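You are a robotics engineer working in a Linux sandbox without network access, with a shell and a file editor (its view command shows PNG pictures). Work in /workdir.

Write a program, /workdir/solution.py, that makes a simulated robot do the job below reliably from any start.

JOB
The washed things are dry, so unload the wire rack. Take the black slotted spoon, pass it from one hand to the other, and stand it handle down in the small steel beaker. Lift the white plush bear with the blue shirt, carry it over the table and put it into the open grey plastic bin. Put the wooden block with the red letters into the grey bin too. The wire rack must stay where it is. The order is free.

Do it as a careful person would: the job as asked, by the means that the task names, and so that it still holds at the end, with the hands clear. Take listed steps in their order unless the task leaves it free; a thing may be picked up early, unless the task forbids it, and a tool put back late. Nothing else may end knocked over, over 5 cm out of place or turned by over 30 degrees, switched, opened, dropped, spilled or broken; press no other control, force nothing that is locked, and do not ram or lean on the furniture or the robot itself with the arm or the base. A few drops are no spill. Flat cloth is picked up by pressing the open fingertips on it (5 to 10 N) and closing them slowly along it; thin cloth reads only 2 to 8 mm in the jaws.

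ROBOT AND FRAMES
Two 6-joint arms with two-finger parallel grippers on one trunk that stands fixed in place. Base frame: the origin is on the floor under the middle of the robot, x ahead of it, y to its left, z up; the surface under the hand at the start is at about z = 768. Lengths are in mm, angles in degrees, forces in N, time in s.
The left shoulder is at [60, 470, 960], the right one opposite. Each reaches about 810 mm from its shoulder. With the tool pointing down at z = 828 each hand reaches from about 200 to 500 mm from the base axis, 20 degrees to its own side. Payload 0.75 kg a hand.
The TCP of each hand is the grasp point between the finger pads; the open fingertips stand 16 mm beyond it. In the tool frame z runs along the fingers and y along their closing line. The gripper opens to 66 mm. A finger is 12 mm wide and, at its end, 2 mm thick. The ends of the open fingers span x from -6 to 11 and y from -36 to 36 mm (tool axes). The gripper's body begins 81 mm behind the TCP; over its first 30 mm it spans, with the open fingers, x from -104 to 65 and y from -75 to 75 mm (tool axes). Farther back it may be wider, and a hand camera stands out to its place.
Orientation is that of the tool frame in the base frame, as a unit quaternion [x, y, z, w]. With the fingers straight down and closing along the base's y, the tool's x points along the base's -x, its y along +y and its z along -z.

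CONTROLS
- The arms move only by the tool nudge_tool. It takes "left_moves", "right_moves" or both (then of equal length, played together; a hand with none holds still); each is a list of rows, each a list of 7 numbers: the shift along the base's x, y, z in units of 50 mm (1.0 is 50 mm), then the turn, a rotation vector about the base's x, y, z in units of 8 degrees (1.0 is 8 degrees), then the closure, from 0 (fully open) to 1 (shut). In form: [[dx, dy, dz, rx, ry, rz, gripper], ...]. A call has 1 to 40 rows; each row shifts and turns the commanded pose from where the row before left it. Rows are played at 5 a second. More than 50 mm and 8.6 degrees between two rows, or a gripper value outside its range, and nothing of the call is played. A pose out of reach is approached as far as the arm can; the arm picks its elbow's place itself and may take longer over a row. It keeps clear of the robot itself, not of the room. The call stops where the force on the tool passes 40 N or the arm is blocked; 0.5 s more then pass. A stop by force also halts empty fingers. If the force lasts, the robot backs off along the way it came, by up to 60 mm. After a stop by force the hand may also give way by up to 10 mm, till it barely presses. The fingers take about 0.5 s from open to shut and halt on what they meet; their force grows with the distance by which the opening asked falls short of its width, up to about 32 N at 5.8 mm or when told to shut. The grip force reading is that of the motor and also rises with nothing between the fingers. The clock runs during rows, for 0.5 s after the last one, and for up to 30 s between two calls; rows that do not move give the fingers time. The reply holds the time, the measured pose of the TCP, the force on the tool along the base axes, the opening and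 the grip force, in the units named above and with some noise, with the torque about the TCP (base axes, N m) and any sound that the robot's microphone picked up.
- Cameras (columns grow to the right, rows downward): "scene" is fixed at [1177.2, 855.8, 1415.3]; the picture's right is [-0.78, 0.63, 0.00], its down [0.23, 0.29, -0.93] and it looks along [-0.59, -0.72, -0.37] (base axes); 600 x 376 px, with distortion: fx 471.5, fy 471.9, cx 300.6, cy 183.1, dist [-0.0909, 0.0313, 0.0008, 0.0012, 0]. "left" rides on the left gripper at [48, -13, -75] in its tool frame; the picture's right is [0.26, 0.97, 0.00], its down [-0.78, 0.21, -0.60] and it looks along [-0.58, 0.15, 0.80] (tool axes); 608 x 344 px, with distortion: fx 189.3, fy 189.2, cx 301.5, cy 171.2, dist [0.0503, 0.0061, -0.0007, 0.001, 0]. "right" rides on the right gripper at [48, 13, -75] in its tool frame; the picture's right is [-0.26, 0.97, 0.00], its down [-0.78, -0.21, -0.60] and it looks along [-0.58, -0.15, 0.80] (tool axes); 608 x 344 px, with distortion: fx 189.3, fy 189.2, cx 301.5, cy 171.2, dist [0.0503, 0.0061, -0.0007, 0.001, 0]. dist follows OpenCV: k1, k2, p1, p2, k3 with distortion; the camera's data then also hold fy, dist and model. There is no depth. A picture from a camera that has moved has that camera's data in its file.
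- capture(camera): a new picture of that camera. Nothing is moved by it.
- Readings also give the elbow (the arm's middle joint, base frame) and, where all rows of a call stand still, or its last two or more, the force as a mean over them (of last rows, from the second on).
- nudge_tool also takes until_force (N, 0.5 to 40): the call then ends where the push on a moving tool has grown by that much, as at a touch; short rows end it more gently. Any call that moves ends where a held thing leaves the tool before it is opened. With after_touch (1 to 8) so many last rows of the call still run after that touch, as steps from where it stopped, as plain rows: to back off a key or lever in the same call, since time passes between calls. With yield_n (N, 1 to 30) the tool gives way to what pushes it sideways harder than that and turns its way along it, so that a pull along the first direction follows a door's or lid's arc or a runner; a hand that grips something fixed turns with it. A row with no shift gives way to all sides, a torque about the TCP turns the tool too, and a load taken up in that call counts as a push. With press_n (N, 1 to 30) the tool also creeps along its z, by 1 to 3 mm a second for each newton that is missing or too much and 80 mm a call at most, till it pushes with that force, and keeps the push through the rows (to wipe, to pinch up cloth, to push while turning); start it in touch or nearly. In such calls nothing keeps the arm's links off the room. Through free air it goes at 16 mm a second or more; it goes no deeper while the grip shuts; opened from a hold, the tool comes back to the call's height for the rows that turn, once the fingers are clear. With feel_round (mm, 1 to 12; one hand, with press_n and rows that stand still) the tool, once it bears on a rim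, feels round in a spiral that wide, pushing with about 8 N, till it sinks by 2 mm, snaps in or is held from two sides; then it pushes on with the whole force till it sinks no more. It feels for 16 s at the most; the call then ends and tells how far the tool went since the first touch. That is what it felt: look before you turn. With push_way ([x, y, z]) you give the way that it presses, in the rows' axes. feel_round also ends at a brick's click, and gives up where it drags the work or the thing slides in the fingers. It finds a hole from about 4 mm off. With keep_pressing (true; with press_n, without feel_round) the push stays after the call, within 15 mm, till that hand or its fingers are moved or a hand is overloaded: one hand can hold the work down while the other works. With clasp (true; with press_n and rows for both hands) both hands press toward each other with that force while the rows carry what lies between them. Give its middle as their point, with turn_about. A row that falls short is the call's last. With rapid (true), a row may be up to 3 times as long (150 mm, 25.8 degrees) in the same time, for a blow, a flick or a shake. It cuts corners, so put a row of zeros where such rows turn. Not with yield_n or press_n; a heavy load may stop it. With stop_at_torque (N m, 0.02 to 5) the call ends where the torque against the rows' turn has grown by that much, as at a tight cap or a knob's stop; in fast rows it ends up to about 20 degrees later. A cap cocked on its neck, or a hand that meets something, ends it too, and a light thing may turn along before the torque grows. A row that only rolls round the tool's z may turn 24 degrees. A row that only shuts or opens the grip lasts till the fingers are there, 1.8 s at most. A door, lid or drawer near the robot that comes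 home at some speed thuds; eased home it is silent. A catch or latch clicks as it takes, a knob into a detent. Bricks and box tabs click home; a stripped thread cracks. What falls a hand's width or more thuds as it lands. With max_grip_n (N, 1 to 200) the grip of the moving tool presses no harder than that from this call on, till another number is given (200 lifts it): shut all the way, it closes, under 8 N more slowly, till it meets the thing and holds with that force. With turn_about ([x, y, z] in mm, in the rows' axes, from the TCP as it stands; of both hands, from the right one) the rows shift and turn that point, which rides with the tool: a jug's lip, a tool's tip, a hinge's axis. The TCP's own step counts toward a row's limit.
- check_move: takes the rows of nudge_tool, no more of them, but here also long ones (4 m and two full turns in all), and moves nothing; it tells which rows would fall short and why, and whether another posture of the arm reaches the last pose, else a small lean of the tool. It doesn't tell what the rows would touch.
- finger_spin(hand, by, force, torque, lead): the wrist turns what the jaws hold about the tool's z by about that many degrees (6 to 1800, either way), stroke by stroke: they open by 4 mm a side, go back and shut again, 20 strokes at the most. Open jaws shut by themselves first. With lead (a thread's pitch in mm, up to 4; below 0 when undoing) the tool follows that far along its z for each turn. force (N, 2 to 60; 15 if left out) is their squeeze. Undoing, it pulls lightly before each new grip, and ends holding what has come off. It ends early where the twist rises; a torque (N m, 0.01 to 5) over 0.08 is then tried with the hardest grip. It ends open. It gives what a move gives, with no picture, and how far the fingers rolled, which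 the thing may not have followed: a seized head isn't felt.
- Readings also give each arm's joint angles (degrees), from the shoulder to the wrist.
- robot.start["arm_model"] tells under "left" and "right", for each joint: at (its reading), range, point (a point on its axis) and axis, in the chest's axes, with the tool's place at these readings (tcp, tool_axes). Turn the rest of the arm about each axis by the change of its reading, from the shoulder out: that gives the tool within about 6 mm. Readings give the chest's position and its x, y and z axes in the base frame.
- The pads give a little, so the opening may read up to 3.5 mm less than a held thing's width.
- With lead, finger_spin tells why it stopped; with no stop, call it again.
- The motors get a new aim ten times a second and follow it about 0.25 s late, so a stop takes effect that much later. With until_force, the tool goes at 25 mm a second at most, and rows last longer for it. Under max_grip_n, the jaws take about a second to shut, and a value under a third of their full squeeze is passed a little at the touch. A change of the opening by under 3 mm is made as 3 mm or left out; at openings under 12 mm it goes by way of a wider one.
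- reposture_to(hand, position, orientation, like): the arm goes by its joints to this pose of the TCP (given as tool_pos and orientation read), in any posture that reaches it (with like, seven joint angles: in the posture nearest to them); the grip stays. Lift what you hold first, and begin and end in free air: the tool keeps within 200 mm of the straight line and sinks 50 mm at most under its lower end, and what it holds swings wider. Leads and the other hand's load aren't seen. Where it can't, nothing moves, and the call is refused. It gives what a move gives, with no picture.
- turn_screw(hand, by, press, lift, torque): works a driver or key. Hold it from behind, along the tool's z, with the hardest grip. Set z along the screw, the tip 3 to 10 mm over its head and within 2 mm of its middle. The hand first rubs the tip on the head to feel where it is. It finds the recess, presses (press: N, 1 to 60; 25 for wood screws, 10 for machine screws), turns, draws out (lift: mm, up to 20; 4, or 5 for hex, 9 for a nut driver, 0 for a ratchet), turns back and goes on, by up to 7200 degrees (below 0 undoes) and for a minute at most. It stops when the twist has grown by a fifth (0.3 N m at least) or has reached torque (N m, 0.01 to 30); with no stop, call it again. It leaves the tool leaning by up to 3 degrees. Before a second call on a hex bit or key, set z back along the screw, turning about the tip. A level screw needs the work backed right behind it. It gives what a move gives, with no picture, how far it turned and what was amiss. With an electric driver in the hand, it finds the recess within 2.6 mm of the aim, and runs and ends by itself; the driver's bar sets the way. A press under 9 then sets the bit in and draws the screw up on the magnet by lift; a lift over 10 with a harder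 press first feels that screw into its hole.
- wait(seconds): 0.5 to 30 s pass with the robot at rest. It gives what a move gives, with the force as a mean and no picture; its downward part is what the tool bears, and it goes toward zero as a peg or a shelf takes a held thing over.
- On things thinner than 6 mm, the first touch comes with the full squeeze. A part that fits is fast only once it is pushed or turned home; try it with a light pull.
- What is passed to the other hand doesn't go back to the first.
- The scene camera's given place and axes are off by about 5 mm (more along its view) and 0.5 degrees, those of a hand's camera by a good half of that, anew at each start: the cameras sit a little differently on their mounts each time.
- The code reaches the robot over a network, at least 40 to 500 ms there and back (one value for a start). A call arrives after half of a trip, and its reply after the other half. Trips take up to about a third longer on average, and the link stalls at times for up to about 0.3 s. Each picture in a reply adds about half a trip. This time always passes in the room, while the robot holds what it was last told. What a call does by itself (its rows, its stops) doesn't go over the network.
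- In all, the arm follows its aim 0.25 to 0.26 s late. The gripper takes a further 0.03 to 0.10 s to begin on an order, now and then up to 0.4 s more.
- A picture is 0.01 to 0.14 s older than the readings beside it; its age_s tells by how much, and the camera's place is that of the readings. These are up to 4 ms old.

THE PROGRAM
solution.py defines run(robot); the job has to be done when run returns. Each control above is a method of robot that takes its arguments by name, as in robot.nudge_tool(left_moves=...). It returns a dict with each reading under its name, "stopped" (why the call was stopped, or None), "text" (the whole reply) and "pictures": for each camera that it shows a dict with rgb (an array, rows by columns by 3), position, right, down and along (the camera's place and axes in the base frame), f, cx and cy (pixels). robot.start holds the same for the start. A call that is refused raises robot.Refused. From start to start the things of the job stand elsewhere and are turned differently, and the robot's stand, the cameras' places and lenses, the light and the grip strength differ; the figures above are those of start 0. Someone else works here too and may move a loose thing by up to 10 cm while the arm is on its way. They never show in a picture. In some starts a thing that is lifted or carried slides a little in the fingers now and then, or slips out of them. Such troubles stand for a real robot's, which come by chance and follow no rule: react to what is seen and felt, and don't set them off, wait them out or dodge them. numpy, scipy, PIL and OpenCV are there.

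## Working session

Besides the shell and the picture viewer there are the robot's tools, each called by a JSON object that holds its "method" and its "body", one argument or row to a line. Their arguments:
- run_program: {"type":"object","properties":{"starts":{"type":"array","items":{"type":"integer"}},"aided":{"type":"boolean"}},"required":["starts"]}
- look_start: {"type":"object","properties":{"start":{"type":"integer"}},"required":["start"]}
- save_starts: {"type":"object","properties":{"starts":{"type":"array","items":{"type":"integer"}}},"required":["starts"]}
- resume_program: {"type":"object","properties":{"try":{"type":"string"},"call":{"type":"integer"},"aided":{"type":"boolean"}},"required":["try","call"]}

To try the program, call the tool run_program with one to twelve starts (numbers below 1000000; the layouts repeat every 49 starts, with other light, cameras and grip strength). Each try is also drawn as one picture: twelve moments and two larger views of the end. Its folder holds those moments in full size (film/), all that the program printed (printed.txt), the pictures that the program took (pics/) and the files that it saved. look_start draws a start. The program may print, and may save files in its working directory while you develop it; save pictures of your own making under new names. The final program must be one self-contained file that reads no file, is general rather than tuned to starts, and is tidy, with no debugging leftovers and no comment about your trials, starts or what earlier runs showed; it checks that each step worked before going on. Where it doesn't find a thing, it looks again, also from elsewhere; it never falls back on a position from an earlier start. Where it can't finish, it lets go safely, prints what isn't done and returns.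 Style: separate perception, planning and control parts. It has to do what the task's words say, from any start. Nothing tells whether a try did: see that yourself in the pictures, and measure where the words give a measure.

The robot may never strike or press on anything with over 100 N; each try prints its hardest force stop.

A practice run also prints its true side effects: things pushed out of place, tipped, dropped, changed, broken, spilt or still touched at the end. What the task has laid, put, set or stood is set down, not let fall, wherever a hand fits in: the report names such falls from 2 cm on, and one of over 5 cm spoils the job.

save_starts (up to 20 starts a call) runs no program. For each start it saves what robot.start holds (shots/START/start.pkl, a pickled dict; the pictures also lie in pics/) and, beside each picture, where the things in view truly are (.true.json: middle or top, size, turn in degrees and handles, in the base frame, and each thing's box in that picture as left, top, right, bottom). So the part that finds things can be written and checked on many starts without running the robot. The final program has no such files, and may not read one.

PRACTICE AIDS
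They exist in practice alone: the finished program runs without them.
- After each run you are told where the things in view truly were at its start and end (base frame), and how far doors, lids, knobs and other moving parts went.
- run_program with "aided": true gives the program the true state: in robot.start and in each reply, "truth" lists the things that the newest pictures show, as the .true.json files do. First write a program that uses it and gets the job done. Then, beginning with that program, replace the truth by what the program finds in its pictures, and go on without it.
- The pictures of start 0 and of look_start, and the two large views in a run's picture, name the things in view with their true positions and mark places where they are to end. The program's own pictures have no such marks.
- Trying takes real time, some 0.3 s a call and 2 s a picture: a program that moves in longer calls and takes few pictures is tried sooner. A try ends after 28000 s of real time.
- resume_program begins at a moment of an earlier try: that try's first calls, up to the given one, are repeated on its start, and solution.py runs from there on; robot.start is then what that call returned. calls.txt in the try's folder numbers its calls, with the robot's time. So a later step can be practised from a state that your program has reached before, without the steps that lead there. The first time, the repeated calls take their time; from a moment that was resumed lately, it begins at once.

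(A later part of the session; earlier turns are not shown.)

```bash
cd /workdir && cat src/00_head.py src/10_geometry.py src/15_shapes.py
```

```text
"""Unload the wire rack: bear and block into the grey bin, spoon by way of both hands into the beaker.

The parts: geometry, shapes of the things, perception, planning, control, and the job itself.
Lengths are in mm, angles in degrees. The arms' readings are off by some degrees, so each picture
that shows the rack also calibrates them; all places are kept in a frame that is fixed to the rack
and lies close to the base frame.
"""
from copy import copy
from functools import cached_property
from itertools import product

import cv2
import numpy as np
from scipy.optimize import least_squares
from scipy.spatial import ConvexHull
from scipy.spatial.transform import Rotation

TABLE, TABLE_FRONT = 768.0, 200.0
UP = np.array([0.0, 0.0, 1.0])
SIDES = ("right", "left")
OPENING = 66.0


# ---------------------------------------------------------------- geometry

def unit(v):
    v = np.asarray(v, float)
    return v / (np.linalg.norm(v, axis=-1, keepdims=True) + 1e-12)


def norm(v):
    return float(np.linalg.norm(v))


def turn(rotvec):
    """Rotation matrix of a rotation vector in degrees."""
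    return cv2.Rodrigues(np.radians(np.asarray(rotvec, float)))[0]


def heading(yaw):
    return np.array([np.cos(np.radians(yaw)), np.sin(np.radians(yaw)), 0.0])


def yaw_of(v):
    return float(np.degrees(np.arctan2(v[1], v[0])))


def flat(v):
    return np.array([v[0], v[1], 0.0])


def at_height(v, z):
    return np.array([v[0], v[1], z], float)


def grid(*axes):
    """All combinations of the given values, one a row."""
    return np.stack(np.meshgrid(*axes, indexing="ij"), -1).reshape(-1, len(axes)).astype(float)


def hand_axes(yaw=0.0, lean=0.0, roll=0.0):
    """Tool axes with the fingers down, then leaning toward the heading yaw and rolled sideways."""
    return turn(yaw * UP) @ turn([0, -lean, 0]) @ turn([roll, 0, 0]) @ np.diag([-1.0, 1.0, -1.0])


class Pose:
    """A rigid frame: origin p, and its axes as the columns of R."""

    def __init__(self, p=(0, 0, 0), R=np.eye(3)):
        self.p, self.R = np.array(p, float), np.array(R, float)

    def __matmul__(self, other):
        return Pose(self.apply(other.p), self.R @ other.R)

    def inv(self):
        return Pose(-self.p @ self.R, self.R.T)

    def apply(self, points):
        return np.asarray(points, float) @ self.R.T + self.p

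    def local(self, points):
        return (np.asarray(points, float) - self.p) @ self.R

    def shifted(self, step):
        return Pose(self.p + step, self.R)

    def twisted(self, twist, pivot=None):
        """This frame turned by twist[:3] about the pivot (or its origin), then shifted by twist[3:]."""
        pivot, R = self.p if pivot is None else pivot, turn(twist[:3])
        return Pose(pivot + R @ (self.p - pivot) + twist[3:], R @ self.R)

    def minus(self, other):
        """The twist that takes the other frame to this one."""
        return np.r_[Rotation.from_matrix(self.R @ other.R.T).as_rotvec(degrees=True), self.p - other.p]

    def toward(self, other, share):
        return self.twisted(other.minus(self) * share)


class Kinematics:
    """One arm with its elbow up. Joints: waist, upper arm's rise, elbow, forearm roll, wrist bend, spin."""

    def __init__(self, start, side):
        model = start["arm_model"][side]
        points = np.array(model["point"], float)
        self.shoulder = points[1] + start["chest position"]
        self.upper, self.fore = norm(points[3] - points[1]), norm(points[5] - points[3])
        self.hand = norm(model["tcp"] - points[5])

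    def links(self, pose):
        """The ends of the upper arm and of the forearm."""
        waist, rise = self.inverse(pose)[:2]
        elbow = self.shoulder + self.upper * turn(waist * UP) @ turn([0, -rise, 0])[:, 0]
        return np.array([[self.shoulder, elbow], [elbow, pose.p - self.hand * pose.R[:, 2]]])

    def forward(self, q):
        waist = turn(q[0] * UP)
        upper, fore = waist @ turn([0, -q[1], 0]), waist @ turn([0, q[2] - q[1], 0])
        hand = fore @ turn([q[3], 0, 0]) @ turn([0, q[4], 0]) @ turn([q[5], 0, 0])
        p = self.shoulder + self.upper * upper[:, 0] + self.fore * fore[:, 0] + self.hand * hand[:, 0]
        return Pose(p, np.c_[-hand[:, 2], hand[:, 1], hand[:, 0]])

    def inverse(self, pose):
        """Joint angles for a pose; beyond its reach the arm points there, stretched."""
        wrist = pose.p - self.hand * pose.R[:, 2] - self.shoulder
        a, b, d = self.upper, self.fore, norm(wrist)
        at_shoulder, at_wrist = np.degrees(np.arccos(np.clip(
            [(a * a + d * d - b * b) / (2 * a * d), (b * b + d * d - a * a) / (2 * b * d)], -1, 1)))
        waist, rise = yaw_of(wrist), np.degrees(np.arcsin(wrist[2] / d))
        fore = turn(waist * UP) @ turn([0, at_wrist - rise, 0])
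        z = pose.R[:, 2] @ fore
        roll, bend = np.degrees([np.arctan2(z[1], -z[2]), np.arccos(np.clip(z[0], -1, 1))])
        y = pose.R[:, 1] @ fore @ turn([roll, 0, 0]) @ turn([0, bend, 0])
        return np.array([waist, rise + at_shoulder, at_shoulder + at_wrist, roll, bend,
                         np.degrees(np.arctan2(y[2], y[1]))])


# ---------------------------------------------------------------- shapes

def bent_wire(corners, radii, step):
    """Points and tangents along a closed wire with right-angled, rounded corners."""
    corners, out = np.array(corners, float), []
    for i, (here, r) in enumerate(zip(corners, radii)):
        after, r_after = corners[(i + 1) % len(radii)], radii[(i + 1) % len(radii)]
        u, v = unit(here - corners[i - 1]), unit(after - here)
        count = max(1, round(1.6 * r / step))
        for t in (np.arange(count) + 0.5) / count * np.pi / 2:
            out.append((here + r * (u * (np.sin(t) - 1) + v * (1 - np.cos(t))), u * np.cos(t) + v * np.sin(t)))
        length = norm(after - here) - r - r_after
        count = round(length / step)
        out += [(here + v * (r + length * (k + 0.5) / count), v) for k in range(count)]
    return out


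def rack_wires(step):
    """The rack: two loops of wire each way, their ends bent up. The origin is its middle, on the table."""
    out = []
    for order, half, inner, outer, low in (((0, 1, 2), 143.7, 32.1, 118.8, 2.5), ((1, 0, 2), 161.0, 12.0, 98.5, 7.2)):
        for sign in (-1, 1):
            a, b, top = sign * inner, sign * outer, 108.0
            corners = np.array([(half, a, low), (half, a, top), (half, b, top), (half, b, low),
                                (-half, b, low), (-half, b, top), (-half, a, top), (-half, a, low)])
            out += bent_wire(corners[:, order], [5, 17.5, 17.5, 5] * 2, step)
    return np.array([o[0] for o in out]), np.array([o[1] for o in out])


RACK_POINTS, RACK_TANGENTS = rack_wires(9.0)


def camera_mount(side):
    """Where a hand's camera is meant to sit, in the tool frame."""
    s = 1 if side == "right" else -1
    axes = np.array([[-0.2561 * s, 0.9667, 0], [-0.7757, -0.2056 * s, -0.5967], [-0.5768, -0.1528 * s, 0.8025]])
    return Pose([48.2, 13.0 * s, -75.0], Rotation.from_matrix(axes.T).as_matrix())


def fingertip_outline(sign, width):
    """A fingertip as its camera sees it: a long edge, the two corners, the other long edge (tool frame)."""
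    points = np.array([[14, 11.5, -9], [9, 0, 16], [-1.5, 0, 16], [-10.7, 2.6, -9]])
    return (points + [0, width / 2, 0]) * [1, sign, 1]


def gripper_parts(width):
    """Convex pieces that cover a gripper, each as its corners in the tool frame; the fingers come first."""
    finger = np.r_[grid([-1.5, 9], [0, 3], [16]), grid([-11, 14], [0, 12], [-9]), grid([-21, 20], [0, 33], [-36, -64])]
    fingers = [(finger + [0, width / 2, 0]) * [1, sign, 1] for sign in (-1, 1)]
    rail, bracket = grid([-36, 28], [-80, 80], [-64, -100]), grid([-116, 0], [-32, 32], [-90, -135])
    wrist, camera = grid([-32, 32], [-32, 32], [-100, -225]), grid([20, 65], [-28, 28], [-66, -111])
    return fingers + [rail, bracket, wrist, camera]


PAD = np.array([3.0, 0.0, 5.0])  # the middle of the finger pads
```

```bash
cd /workdir && cat src/20_view.py
```

```text
# ---------------------------------------------------------------- perception: pictures

def sample(image, uv):
    """Bilinear lookup at pixel places; zero outside the image."""
    uv = np.asarray(uv, np.float32)
    count = uv.size // 2
    padded = np.full((-(-count // 1024) * 1024 + 1024, 2), -9, np.float32)
    padded[:count] = np.clip(uv.reshape(-1, 2), -9, 9999)
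    values = cv2.remap(image, padded.reshape(-1, 1024, 2), None, cv2.INTER_LINEAR)
    return values.reshape(-1, *image.shape[2:])[:count].reshape(uv.shape[:-1] + image.shape[2:])


def blur(image, sigma):
    return cv2.GaussianBlur(np.asarray(image, np.float32), (0, 0), sigma)


def disc(size):
    return cv2.getStructuringElement(cv2.MORPH_ELLIPSE, (size, size))


def ramp(value, zero, one):
    return np.clip((value - zero) / (one - zero), 0, 1)


def ridges(image, sigma):
    """Scaled second derivatives, from which ridge_strength reads bright lines of any direction."""
    smooth = blur(image, sigma)
    parts = [cv2.Sobel(smooth, cv2.CV_32F, *order) for order in ((2, 0), (1, 1), (0, 2))]
    return np.stack(parts, -1) * np.float32(-sigma ** 2 / 4)


def ridge_strength(ridge, normal):
    nx, ny = normal[..., 0], normal[..., 1]
    return ridge[..., 0] * nx * nx + 2 * ridge[..., 1] * nx * ny + ridge[..., 2] * ny * ny


class View:
    """A picture with its camera's pose, and with the pixels marked that the hands hide."""

    def __init__(self, picture, pose=None):
        self.rgb = np.asarray(picture["rgb"], np.uint8)
        self.focal = np.array([picture["f"], picture.get("fy", picture["f"])], float)
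        self.centre = np.array([picture["cx"], picture["cy"]], float)
        self.dist = np.array(picture.get("dist", np.zeros(5)), float)
        axes = np.array([picture[key] for key in ("right", "down", "along")], float).T
        self.pose = pose or Pose(picture["position"], Rotation.from_matrix(axes).as_matrix())
        self.clear = np.ones(self.rgb.shape[:2], np.float32)

    def project(self, points, pose=None):
        """Pixel places of points; those beside or behind the camera land far outside the picture."""
        local = (pose or self.pose).local(points)
        depth = np.maximum(local[..., 2], np.hypot(local[..., 0], local[..., 1]) / 3 + 1e-6)
        x, y = local[..., 0] / depth, local[..., 1] / depth
        k1, k2, p1, p2, k3 = self.dist
        r2 = x * x + y * y
        radial = 1 + r2 * (k1 + r2 * (k2 + r2 * k3))
        bent = np.stack([x * radial + 2 * p1 * x * y + p2 * (r2 + 2 * x * x),
                         y * radial + p1 * (r2 + 2 * y * y) + 2 * p2 * x * y], -1)
        return bent * self.focal + self.centre

    def ray(self, uv):
        plain = (np.asarray(uv, float) - self.centre) / self.focal
        plain = cv2.undistortPoints(plain.reshape(-1, 1, 2), np.eye(3), self.dist).reshape(-1, 2)
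        return unit(np.c_[plain, np.ones(len(plain))] @ self.pose.R.T).reshape(np.shape(uv)[:-1] + (3,))

    def on_level(self, uv, z):
        """Where the pixels' rays reach the height z."""
        ray = self.ray(uv)
        return self.pose.p + ray * (z - self.pose.p[2]) / np.minimum(ray[..., 2:], -1e-3)

    def hide(self, corners, margin):
        """Mark a convex body as hiding what lies behind it."""
        share = np.linspace(0, 1, 9)[:, None, None, None]
        points = (corners[:, None] * share + corners[None] * (1 - share)).reshape(-1, 3)
        points = points[self.pose.local(points)[:, 2] > 5]
        if len(points) > 2:
            hull = cv2.convexHull(np.clip(self.project(points), -3000, 3000).astype(np.int32))
            cv2.fillConvexPoly(self.clear, hull, 0)
            cv2.polylines(self.clear, [hull], True, 0, 2 * margin + 1)

    def without(self, corners):
        """A copy in which a convex body counts as hidden."""
        view = copy(self)
        view.clear = self.clear.copy()
        view.hide(corners, 2)
        return view

    def sees(self, points):
        return sample(self.clear, self.project(points)) > 0.99

    @cached_property
    def log_rgb(self):
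        return np.log(blur(self.rgb, 0.7) + 12)

    @cached_property
    def looks(self):
        """For each pixel, from 0 to 1, how it differs from the wooden table."""
        red, green, blue = np.moveaxis(self.log_rgb, -1, 0)
        tint = blue - red
        wood = red[(tint < -0.65) & (self.clear > 0)]
        light = red - (np.median(wood) if len(wood) > 500 else np.log(180, dtype=np.float32))
        grey = ramp(tint, -0.7, -0.25) * ramp(tint, 0.6, 0.3)
        dark = np.maximum(grey * ramp(light, -0.2, -0.65), ramp(tint, 0.6, 0.3) * ramp(light, -0.65, -1.1))
        streak = ramp(cv2.morphologyEx(red, cv2.MORPH_BLACKHAT, disc(21)), 0.2, 0.55)
        return {"grey": ramp(tint, -0.7, -0.2), "blue": ramp(tint, 0.2, 0.8), "red": ramp(red - green, 0.25, 0.8),
                "white": grey * ramp(light, -0.7, -0.25), "dark": dark, "dark streak": np.maximum(dark, streak)}

    @cached_property
    def tabletop(self):
        """The pixels that have the table behind them: those within the hull of all the wood in view."""
        wood = cv2.erode(((self.looks["grey"] < 0.3) * self.clear).astype(np.uint8), disc(9))
        spots = self.on_level(np.r_[[[0, 0]], 2 * np.argwhere(wood[::2, ::2])[:, ::-1]], TABLE)[1:]
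        spots = spots[(spots[:, 0] > TABLE_FRONT - 40) & (np.hypot(spots[:, 0], spots[:, 1]) < 1300)]
        mask = np.zeros_like(self.clear)
        if len(spots) > 2:
            hull = spots[cv2.convexHull(spots[:, :2].astype(np.float32), returnPoints=False).ravel()]
            outline = np.linspace(hull, np.roll(hull, -1, 0), 12, axis=1).reshape(-1, 3)
            cv2.fillPoly(mask, [self.project(outline).round().astype(np.int32)], 1)
        return cv2.dilate(mask, disc(9))

    @cached_property
    def wiry(self):
        """How much greyer than its surroundings a thin thing is."""
        grey = self.log_rgb[..., 2] - self.log_rgb[..., 0]
        return np.minimum(cv2.morphologyEx(grey, cv2.MORPH_TOPHAT, disc(13)), 0.5)


# ---------------------------------------------------------------- perception: the rack as a landmark

class RackFit:
    """A camera's pose, found by laying the rack's wires over its picture."""

    def __init__(self, view, rack, pivot, spread, search):
        self.view, self.pivot, self.prior = view, pivot, np.diag(np.asarray(spread, float) ** -2)
        self.points, self.tangents = rack.apply(RACK_POINTS), RACK_TANGENTS @ rack.R.T
        self.ridges = {sigma: ridges(view.wiry, sigma) for sigma in (1.5, 2.5)}
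        guesses = [np.zeros(6)] + (self.rough_turns() if search else [])
        self.score, self.seen, twist, information = max(map(self.refine, guesses), key=lambda fit: fit[0])
        self.pose = view.pose.twisted(twist, pivot)
        lever = np.eye(6)
        lever[3:, :3] = np.radians(np.cross(np.eye(3), self.pose.p - pivot)).T
        self.covariance = lever @ np.linalg.inv(information) @ lever.T
        self.good = self.score > max(75, (0.42 if search else 0.45) * self.seen)

    def place(self, twist, points):
        return self.view.project(points, self.view.pose.twisted(twist, self.pivot))

    def wires(self, twist):
        """Which points are in view, their pixels, and the normals of the wires there."""
        uv = self.place(twist, self.points)
        along = unit(self.place(twist, self.points + self.tangents) - uv)
        seen = np.flatnonzero(sample(self.view.clear, uv) > 0.99)
        return seen, uv[seen], along[seen, ::-1] * [-1, 1]

    def rough_turns(self):
        seen, uv, normal = (part[::2] for part in self.wires(np.zeros(6)))
        slopes = np.stack([self.place(step, self.points[seen]) - uv for step in np.eye(6)[:3]])
        turns = grid(*[np.arange(-11, 11.1)] * 3)
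        ridge = sample(ridges(self.view.wiry, 3.0) * self.view.clear[..., None], uv + np.tensordot(turns, slopes, 1))
        score = np.clip(ridge_strength(ridge, normal), 0, 0.05).sum(1)
        return [np.r_[best, 0, 0, 0] for best in peaks(turns, score, apart=2.5, count=4)]

    def refine(self, twist):
        for span, sigma in ((8, 2.5), (6, 2.5), (5, 1.5), (4, 1.5), (3, 1.5), (2.5, 1.5), (2.5, 1.5)):
            seen, uv, normal = self.wires(twist)
            offsets = np.arange(-span, span + 0.01, 0.25)
            strength = ridge_strength(sample(self.ridges[sigma], uv[:, None] + offsets[:, None] * normal[:, None]),
                                      normal[:, None])
            best = (strength * np.exp(-0.5 * (offsets / span) ** 2)).argmax(1)
            peak = strength[np.arange(len(seen)), best]
            weight = np.minimum(peak / 0.06, 1) * (peak > 0.015) * (abs(offsets[best]) < span)
            target, points = uv + offsets[best, None] * normal, self.points[seen]
            for _ in range(2):
                miss, *moved = (((self.place(twist + step, points) - target) * normal).sum(1)
                                for step in np.r_[np.zeros((1, 6)), 0.1 * np.eye(6)])
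                slope = (np.array(moved) - miss) / 0.1
                trust = weight / (1 + (4 * miss / span) ** 2)
                information = (slope * trust) @ slope.T + self.prior
                twist = twist - np.linalg.solve(information, slope @ (trust * miss) + self.prior @ twist)
        return (weight * np.exp(-miss ** 2 / 2)).sum(), len(seen), twist, information


def peaks(places, scores, apart, count):
    """The best-scoring places that differ by more than apart in some coordinate."""
    found = []
    for index in np.argsort(-scores)[:2000]:
        if all((abs(places[index] - other) > apart).any() for other in found):
            found.append(places[index])
            if len(found) == count:
                break
    return found


def rack_candidates(view):
    """Likely poses of the rack, from a search over the table in front of the robot."""
    cell, low, size, border = 3.0, np.array([-100.0, -750.0]), (370, 500), 75
    places = low + cell * np.moveaxis(np.indices(size), 0, -1)
    levels = {}
    for height in (5, 108):
        uv = view.project(np.dstack([places, np.full(size, TABLE + height)]))
        levels[height] = ridges(sample(view.wiry * view.clear, uv).T, 1.8).transpose(1, 0, 2)
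    level = abs(RACK_TANGENTS[:, 2]) < 0.1
    poses, scores = [], []
    for yaw in np.arange(-90, 90, 3.0):
        R, total, strengths = turn(yaw * UP), 0, {}
        for point, tangent in zip(RACK_POINTS[level][::2], RACK_TANGENTS[level][::2]):
            kind = (5 if point[2] < 50 else 108, abs(tangent[0]) > 0.5)
            if kind not in strengths:
                strengths[kind] = np.clip(ridge_strength(levels[kind[0]], R[:, int(kind[1])]), 0, 0.05)
            i, j = border + np.round((R @ point)[:2] / cell).astype(int)
            total = total + strengths[kind][i:i + size[0] - 2 * border, j:j + size[1] - 2 * border]
        i, j = np.unravel_index(total.argmax(), total.shape)
        poses.append([*places[i + border, j + border], yaw])
        scores.append(total.max())
    best = peaks(np.array(poses), np.array(scores), apart=np.array([15, 15, 8]), count=3)
    return [Pose([x, y, TABLE], turn(yaw * UP)) for x, y, yaw in best]


def find_rack(view, least):
    """The rack's pose and the pose that the view then has; None if less than this share of its wires show."""
    fits = [(RackFit(view, rack, view.pose.p, [0.4, 0.4, 3, 30, 30, 4], search=False), rack)
            for rack in rack_candidates(view)]
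    fit, rack = max(fits, key=lambda pair: pair[0].score)
    if fit.score < max(60, least * fit.seen):
        return None
    # A camera's place and bearing are known better than where its rays meet the table.
    back = view.pose.minus(fit.pose) * [0, 0, 1, 1, 1, 0]
    return rack.twisted(back, fit.pose.p), fit.pose.twisted(back)


def fingertip_corners(view, outline):
    """The two corners of a dark fingertip that is expected near this outline, or None."""
    expected = view.project(outline)
    inside, edges = expected.mean(0), []
    for a, b, count in zip(expected[:-1], expected[1:], (20, 6, 20)):
        normal = unit(b - a)[::-1] * [-1, 1]
        share = (np.arange(count)[:, None] + 1.5) / (count + 2)
        edges.append((a + share * (b - a), normal * np.sign(normal @ (a - inside))))
    red = blur(view.rgb[..., 0], 0.6)
    capped, shifts = np.minimum(red, 130), grid(*[np.arange(-16, 17)] * 2)[:, None]
    contrast = sum((sample(capped, uv + shifts + 2 * n) - sample(capped, uv + shifts - 2 * n)).sum(1) for uv, n in edges)
    lines = []
    for uv, normal in edges:
        across = uv[:, None] + shifts[contrast.argmax()] + np.arange(-4, 4.01, 0.1)[:, None] * normal
        rise = sample(red, across + 0.7 * normal) - sample(red, across - 0.7 * normal)
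        sharp = rise.max(1) > 15
        if sharp.mean() < 0.7:
            return None
        found = across[np.arange(len(uv)), rise.argmax(1)][sharp].astype(np.float32)
        dx, dy, x, y = cv2.fitLine(found, cv2.DIST_HUBER, 0.3, 0.01, 0.01).ravel()
        lines.append(np.cross([x, y, 1], [dx, dy, 0]))
    corners = np.cross(lines[:2], lines[1:])
    corners = corners[:, :2] / (corners[:, 2:] + 1e-12)
    return corners if norm(np.diff(corners - expected[1:3], axis=0)) < 3 else None


class Calibration:
    """A Kalman filter for how the hands and their cameras truly lie, given the readings."""

    BASE = [0.3, 0.3, 1.5, 12, 12, 3]
    JOINTS, SAG, FOOT, MOUNT = [1.5, 1.5, 1.5, 3, 3, 3], [0.7], [0.4] * 3 + [2.5] * 3, [0.35] * 3 + [3] * 3
    PLAY = np.diag([0.25] * 3 + [1.0] * 3) ** 2
    DRIFT = np.diag([0, 0, 0.05, 0.4, 0.4, 0] + 2 * ([0.05] * 7 + [0] * 12)) ** 2

    def __init__(self, arms):
        self.arms = arms
        spread = np.array(self.BASE + 2 * (self.JOINTS + self.SAG + self.FOOT + self.MOUNT))
        self.covariance = np.diag(spread ** 2)
        self.adopt(np.zeros(len(spread)))

    def adopt(self, state):
        self.state, self.adopted = state, {side: self.parts(side, state) for side in SIDES}

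    def parts(self, side, state=None):
        """The transform of the arm's foot, its joint offsets, its sag, and its camera's mount."""
        if state is None:
            return self.adopted[side]
        joints, sag, foot, mount = np.split(state[6:].reshape(2, -1)[SIDES.index(side)], [6, 7, 13])
        foot = Pose().twisted(foot, self.arms[side].shoulder).twisted(state[:6], np.array([400, 0, TABLE]))
        return foot, joints, sag[0], camera_mount(side).twisted(mount)

    def offsets(self, side, pose, joints, sag):
        return joints + sag * (norm(flat(pose.p - self.arms[side].shoulder)) / 250 - 2) * np.eye(6)[1]

    def true(self, side, read, state=None):
        arm, (foot, joints, sag, _) = self.arms[side], self.parts(side, state)
        return foot @ arm.forward(arm.inverse(read) + self.offsets(side, read, joints, sag))

    def joints(self, side, true):
        """The joint angles that are read where the hand truly has this pose."""
        foot, joints, sag, _ = self.parts(side)
        pose = foot.inv() @ true
        return self.arms[side].inverse(pose) - self.offsets(side, pose, joints, sag)

    def reading(self, side, true):
        return self.arms[side].forward(self.joints(side, true))

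    def mount(self, side, state=None):
        return self.parts(side, state)[3]

    def camera(self, side, read, state=None):
        return self.true(side, read, state) @ self.mount(side, state)

    def slope(self, function, state):
        here = function(state)
        return here, np.array([function(state + 0.05 * step) - here for step in np.eye(len(state))]).T / 0.05

    def doubt(self, side, read):
        """How many degrees the camera's axes may still be off."""
        expected = self.camera(side, read)
        _, slope = self.slope(lambda state: self.camera(side, read, state).minus(expected)[:3], self.state)
        return float(np.sqrt(np.trace(slope @ self.covariance @ slope.T)))

    def update(self, miss, noise):
        """Take in a measurement, given as a function of the state that should be zero; False if it is absurd."""
        state = self.state
        for _ in range(2):
            here, slope = self.slope(miss, state)
            surprise, spread = slope @ (state - self.state) - here, slope @ self.covariance @ slope.T + noise
            gain = self.covariance @ slope.T @ np.linalg.inv(spread)
            state = self.state + gain @ surprise
        if surprise @ np.linalg.solve(spread, surprise) > 60:
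            return False
        self.covariance = self.covariance - gain @ slope @ self.covariance
        self.adopt(state)
        return True

    def learn_mount(self, side, view, width):
        """Learn the camera's mount from where the fingertips show."""
        for sign in (-1, 1):
            outline = fingertip_outline(sign, width)
            corners = fingertip_corners(view, view.pose.apply(self.mount(side).local(outline)))
            if corners is not None:
                self.update(lambda state: (view.project(outline[1:3], self.mount(side, state)) - corners).ravel(),
                            0.8 ** 2 * np.eye(4))

    def learn_pose(self, side, read, fit):
        """Learn from a camera's pose as it was fitted to the rack; False if the two don't agree."""
        self.covariance = self.covariance + self.DRIFT
        return self.update(lambda state: self.camera(side, read, state).minus(fit.pose), fit.covariance + self.PLAY)
```

```bash
cd /workdir && cat src/25_things.py
```

```text
# ---------------------------------------------------------------- perception: the things

def circle(count):
    return np.array([heading(yaw) for yaw in np.arange(count) * 360 / count])


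def edge(look, points, outward, slack, depth=np.inf, weight=1.0):
    """Probes across an outline: just inside it the picture should have the look, just outside not."""
    return look, points - outward * np.minimum(slack, depth), points + outward * slack, weight


def ball_edge(look, middle, radii, eye, slack, count):
    toward = unit((eye - middle) / radii)
    across = unit(np.cross(toward, [1.0, 0.01, 0.0]))
    ring = circle(count)
    outline = (ring[:, :1] * across + ring[:, 1:2] * np.cross(toward, across)) * radii
    return edge(look, middle + outline, unit(outline), slack, depth=20)


def ball_skin(middle, radii):
    directions = grid(*[np.linspace(-1, 1, 7)] * 3)
    return middle + unit(directions[abs(directions).max(1) == 1]) * radii


class Thing:
    """What is known of a thing beforehand, in its own frame.

    look: how the picture looks at its origin      rest: the origin's height over the table
    period: the yaw after which it looks the same  cell: the steps of a search, in mm and degrees
    wobble: the roll, pitch and rise it may have   clearly: the contrast that its outline must have
    pieces: its convex parts, as surface points    distance: from how far it is best looked at
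    widths: what the gripper may read holding it
    probes(eye, slack): pairs of places on both sides of its outline, as it is seen from there
    grips(): for each way to take it a cost, the point, the yaw of the closing line, and the largest roll
    berths(): the spots and yaws at which it may lie in the bin
    """

    wobble, core, plain, leans, opening = (0, 0, 0), 1.0, True, (-12, 0, 15, 30, 45, 60), OPENING

    def mask(self, view):
        """The pixels that tell something about it."""
        return view.clear * view.tabletop if self.plain else view.clear

    @cached_property
    def skin(self):
        return np.concatenate(self.pieces)

    def apart(self, pose, other):
        """How far it lies apart in two poses."""
        return norm(pose.p - other.p)

    def seated(self, pose):
        """Its pose in the tool frame after the fingers have closed on it."""
        return pose


class Beaker(Thing):
    """The origin is the middle of its mouth."""
    name, look, rest, period, cell, clearly, distance = "beaker", "dark", 100.0, 0, (7, 0), 0.6, 250
    floor, leans = 3.0, (15, 30, 45, 60)
    pieces = [np.concatenate([26 * circle(18) - UP * depth for depth in range(0, 101, 10)])]

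    def probes(self, eye, slack):
        ring = circle(20)
        return [edge("dark", 24 * ring, ring, slack + 1), ("dark", 8 * ring[::2], (27 + slack) * ring[::2], 1.0)]


class Bin(Thing):
    """The origin is the middle of its rim; x runs along it."""
    name, look, rest, period, cell, clearly, distance = "bin", "grey", 75.0, 180, (16, 9), 0.42, 370
    floor, half = 4.0, np.array([130, 95, 0])
    rim, along = map(np.array, zip(*bent_wire(half * [(1, 1, 0), (-1, 1, 0), (-1, -1, 0), (1, -1, 0)], [16] * 4, 9)))
    outward = np.cross(along, UP)
    wall = -12 * outward - rest * UP
    pieces = [(rim - 3 * outward + np.linspace(0, 1, 8)[:, None, None] * wall).reshape(-1, 3)]

    def probes(self, eye, slack):
        rim, outward, wall = self.rim[::2], self.outward[::2], self.wall[::2]
        faces_eye = ((eye - rim) * np.cross(wall, self.along[::2])).sum(-1, keepdims=True) > 0
        sight = unit(eye - rim)
        outward = unit(outward - (outward * sight).sum(-1, keepdims=True) * sight)
        return [edge("grey", rim + wall * faces_eye, outward, slack)]

    def holds(self, pose, point):
        return (abs(pose.local(point)) < self.half - 10)[:2].all()

    def apart(self, pose, other):
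        return min(np.linalg.norm(pose.apply(self.rim) - other.apply(way * self.rim), axis=1).max() for way in (1, -1))


class Block(Thing):
    """A cube; each face has a red frame, a pale band and a red sign."""
    name, look, rest, period, cell, clearly, distance = "block", "red", 17.0, 90, (4, 15), 0.25, 220
    wobble, widths, plain, opening = (4, 4, 2), (28, 39), False, 55
    pieces = [17 * grid(*[np.linspace(-1, 1, 4)] * 3)]
    faces = [turn(rotvec) for rotvec in ([0, 0, 0], [90, 0, 0], [-90, 0, 0], [0, 90, 0], [0, -90, 0])]
    square = np.array([turn(yaw * UP) @ [1, share, 0] for yaw in range(0, 360, 90) for share in (-0.75, 0, 0.75)])

    def probes(self, eye, slack):
        frame, band = (half * self.square + 17 * UP for half in (14.5, 10.8))
        return [("red", frame @ R.T, band @ R.T, 5.5 * np.maximum(unit(eye - 17 * R[:, 2]) @ R[:, 2] - 0.2, 0))
                for R in self.faces]

    def grips(self):
        return [(abs(skew) / 15, 2 * UP, yaw + skew, 18) for yaw in (0, 90) for skew in (-7, 0, 7)]

    def berths(self):
        return list(product(grid([-85, 85], [-36, -18, 0, 18, 36], [0]), range(0, 360, 90)))

    def seated(self, pose):
        return centred(pose, np.eye(3)[abs(pose.R[1]).argmax()], np.zeros(3))


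class Bear(Thing):
    """The origin is in its neck; x runs from the head to the feet."""
    name, look, rest, period, cell, clearly, distance = "bear", "grey", 34.0, 360, (9, 18), 0.55, 260
    wobble, widths, core, plain = (0, 6, 5), (2, 55), 0.88, False
    head, head_size = np.array([-33.0, 0, 2]), np.array([35.0, 38, 34])
    shirt, shirt_size = np.array([26.0, 0, 0]), np.array([28.0, 37, 26])
    ears = [ball_skin([-60, y, 0], [14] * 3)[::4] for y in (-34, 34)]
    pieces = [np.concatenate([ball_skin(head, head_size + 2)] + ears), ball_skin([30, 0, 0], [30, 54, 30]),
              ball_skin([68, 0, 2], [24, 32, 22])]

    def probes(self, eye, slack):
        return [ball_edge("white", self.head, self.head_size, eye, slack + 2, 20),
                ball_edge("blue", self.shirt, self.shirt_size, eye, slack + 7, 20)]

    def grips(self):
        return [(abs(skew) / 20, np.array([2.0, 0, -3]), 90 + skew, 12) for skew in (-15, 0, 15)]

    def berths(self):
        return [(turn(yaw * UP) @ [x, y, 0], yaw) for yaw in (0, 180) for x in (-28, 8) for y in (-10, 10)]


class Spoon(Thing):
    """The origin is on the handle, near the head; x runs toward the head, z stands on its face."""
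    name, look, rest, period, cell, clearly, distance = "spoon", "dark", 11.0, 360, (4, 4), 0.6, 270
    wobble, widths = (12, 12, 7), (0.3, 45)
    end = np.array([-100.0, 0, 0])
    handle, section = grid(np.arange(-92, 20, 10), [0], [0]), np.array([1, 1, 0.58])
    girth = np.interp(handle[:, :1], [-92, -75, 18], [4.6, 5.3, 3.6])
    side = np.array([[23, 5.5, -1], [33, 11.5, -2], [43, 16, -3], [54, 19, -4], [66, 20.5, -5], [79, 20, -6],
                     [91, 17, -7], [102, 10.5, -7]])
    head = np.r_[side, [[107, 0, -7]], side[::-1] * [1, -1, 1]]
    outward = unit(np.cross(UP, np.gradient(head, axis=0)))
    pieces = [grid(np.arange(-100, 25, 8), [-5, 5], [-4, 4]), np.r_[head, head[2:-2] * [0.9, 0.4, 1] + [7, 0, 9]]]
    bowl = Pose([77, 0, 4], turn([0, 9, 0]))  # where the head is taken, flat between the pads

    def probes(self, eye, slack):
        across = unit(np.cross(eye - self.handle, [1.0, 0, 0]))
        girth = self.girth * np.linalg.norm(across * self.section, axis=-1, keepdims=True)
        sides = [edge("dark streak", self.handle + way * girth, way, slack, girth) for way in (across, -across)]
        onward = unit(np.cross(eye - self.end, across[:, :1]))
        middle = self.end + [4, 0, 0]
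        reach = 4 * np.linalg.norm(onward * self.section, axis=-1, keepdims=True)
        tip = middle + onward * reach + across[:, :1] * [[-1], [0], [1]]
        facing = ramp(abs(unit(eye - self.bowl.p)[..., 2]), 0.15, 0.5)
        return sides + [edge("dark streak", tip, onward, 1.5 * slack, weight=2.0),
                        edge("dark", self.head, self.outward, slack, depth=5, weight=facing)]

    def grips(self):
        return [(abs(x + 58) / 30, np.array([x, 0.0, 2]), 90, 9) for x in (-73, -58, -43, -28)]

    def neck_grips(self):
        """Grips that leave the handle free for the beaker."""
        return [(0, np.array([16.0, 0, 1]), 90, 9)]

    def by_head(self, held):
        return abs(held.R[1, 2]) > abs(held.R[1, 1])

    def seated(self, pose):
        if self.by_head(pose):
            return centred(pose, self.bowl.R[:, 2], self.bowl.p)
        return centred(pose, [0, 1, 0], np.zeros(3))


class StandingSpoon(Spoon):
    """Only its head shows over the beaker, turned any way."""
    spine = grid(np.arange(25, 100, 6), [0], [0])

    def probes(self, eye, slack):
        across = unit(np.cross(eye - self.spine, [1.0, 0, 0]))
        return [("dark", self.spine + 2 * way, self.spine + 32 * way, 1.0) for way in (across, -across)]


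BEAKER, BIN, BLOCK, BEAR, SPOON = Beaker(), Bin(), Block(), Bear(), Spoon()


def centred(pose, axis, point):
    """A pose in the tool frame, moved so that an axis of it is the closing line and a point is between the pads."""
    axis = pose.R @ axis
    pose = pose.twisted(np.r_[np.degrees(np.cross(axis * np.sign(axis[1]), [0, 1, 0])), 0, 0, 0], PAD)
    return pose.shifted([0, -pose.apply(point)[1], 0])


class Search:
    """Lays a thing's outline over pictures. A guess is a roll, pitch, yaw and shift that act between base and offset."""

    def __init__(self, thing, sights, offset=Pose()):
        self.thing, self.sights, self.offset = thing, sights, offset

    def frames(self, guesses):
        R = Rotation.from_euler("xyz", guesses[:, :3], degrees=True).as_matrix()
        return guesses[:, None, 3:] + (R @ self.offset.p)[:, None], R @ self.offset.R

    def contrast(self, guesses, slack):
        """For each view and guess, the contrast along the outline and the share of the outline that shows."""
        p, R = self.frames(guesses)
        results = []
        for view, base in self.sights:
            camera, mask = base.inv() @ view.pose, self.thing.mask(view)
            eye = (camera.p - p) @ R
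            reach = np.maximum(slack, 1.2 * np.linalg.norm(eye, axis=-1, keepdims=True) / view.focal[0])
            sums = count = 0
            for look, inside, outside, weight in self.thing.probes(eye, reach):
                inside, outside = (view.project(points @ R.transpose(0, 2, 1) + p, camera) for points in (inside, outside))
                seen = sample(mask, inside) * sample(mask, outside)
                step = sample(view.looks[look], inside) - sample(view.looks[look], outside)
                sums, count = sums + (weight * np.array([seen * step, seen])).sum(-1), count + seen.shape[-1]
            results.append(sums / count)
        return np.stack(results, 1)

    def best(self, seeds, steps, spread):
        """Climb from the best seeds; spread tells how far each part of a guess is likely to lie from zero."""
        def score(guesses, slack):
            chunks = np.array_split(guesses, len(guesses) // 4000 + 1)
            return np.concatenate([self.contrast(chunk, slack)[0].sum(0) for chunk in chunks]) - 0.01 * (
                (guesses / np.maximum(spread, 1e-6)) ** 2).sum(1)

        rng, coarse = np.random.default_rng(0), 0.8 * max(steps[3:])
        guesses = np.array(peaks(seeds, score(seeds, coarse), apart=2.5 * np.maximum(steps, 1), count=10))
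        for scale in np.repeat(0.75 ** np.arange(8), 2):
            noise = rng.normal(size=(len(guesses), 20, 6)) * steps * scale
            trials = guesses[:, None] + np.concatenate([noise, -noise], 1)
            scores = score(trials.reshape(-1, 6), coarse * scale).reshape(len(guesses), -1)
            guesses = np.take_along_axis(trials, np.argsort(-scores)[:, :5, None], 1).mean(1)
        best = guesses[[score(guesses, 1.5).argmax()]]
        ((p,),), (R,) = self.frames(best)
        totals, shares = self.contrast(best, 1.5)[..., 0]
        view, base = self.sights[totals.argmax()]
        return Sighting(self.thing, Pose(p, R), totals, shares, view.sees((base @ Pose(p, R)).apply(self.thing.skin)).mean())


class Sighting:
    """A thing's likeliest pose, judged in the view that shows it best; overall is the contrast in all views."""

    def __init__(self, thing, pose, totals, shares, in_view):
        self.pose, self.shown, self.in_view = pose, shares[totals.argmax()], in_view
        self.contrast, self.overall = totals.max() / max(self.shown, 0.3), totals.sum() / max(shares.sum(), 0.6)
        self.fits = self.contrast > 0.8 * thing.clearly
        self.sure = self.contrast * min(self.shown / 0.6, 1) > thing.clearly and in_view > 0.8


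def find(thing, views, near, radius):
    """The best match for a thing that lies on the table within the radius of a place."""
    base, (step, yaw_step) = Pose(at_height(near, TABLE + thing.rest)), thing.cell
    places = grid(*[np.arange(-radius, radius + 1, step)] * 2, [0])
    places = places[(np.linalg.norm(places, axis=1) <= radius) & (base.apply(places)[:, 0] > TABLE_FRONT)]
    likely = sum(sample(cv2.dilate(view.looks[thing.look] * thing.mask(view), disc(3)), view.project(base.apply(places)))
                 for view in views)
    places = places[np.argsort(-likely)[:np.clip((likely > 0.5).sum(), 30, 1000)]]
    yaws = np.arange(0, thing.period, yaw_step) if thing.period else [0]
    seeds = np.concatenate([np.c_[np.tile([0, 0, yaw], (len(places), 1)), places] for yaw in yaws])
    roll, pitch, height = thing.wobble
    found = Search(thing, [(view, base) for view in views]).best(
        seeds, np.array([roll / 2, pitch / 2, yaw_step / 1.5, step / 1.2, step / 1.2, height / 2]),
        np.array([roll, pitch, np.inf, np.inf, np.inf, height]))
    found.pose = base @ found.pose
    return found


def follow(thing, sights, pose, pivot, spread):
    """The best match near a pose. Pose and pivot are in the frame that comes with each view; it turns about the pivot."""
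    centre, spread = Pose(pivot), np.array(spread, float)
    seeds = np.r_[np.zeros((1, 6)), np.random.default_rng(0).normal(size=(3000, 6)) * spread]
    found = Search(thing, [(view, base @ centre) for view, base in sights], centre.inv() @ pose).best(
        seeds, np.minimum(spread / 2, [3, 3, 3, 4, 4, 4]), spread)
    found.pose = centre @ found.pose
    return found


def find_standing(views, beaker):
    """The best match for the spoon as it leans in the beaker, handle down."""
    views, base = [view.without(beaker.apply(BEAKER.skin[::5])) for view in views], Pose(beaker.p - 50 * UP)
    seeds = grid([0], np.arange(-84, -58, 2), np.arange(0, 360, 4), [0], [0], [0])
    found = Search(StandingSpoon(), [(view, base) for view in views], Pose([53, 0, 0])).best(
        seeds, np.array([0, 2, 4, 3, 3, 2]), np.array([0, np.inf, np.inf, 5, 5, 3]))
    found.pose = base @ found.pose
    return found
```

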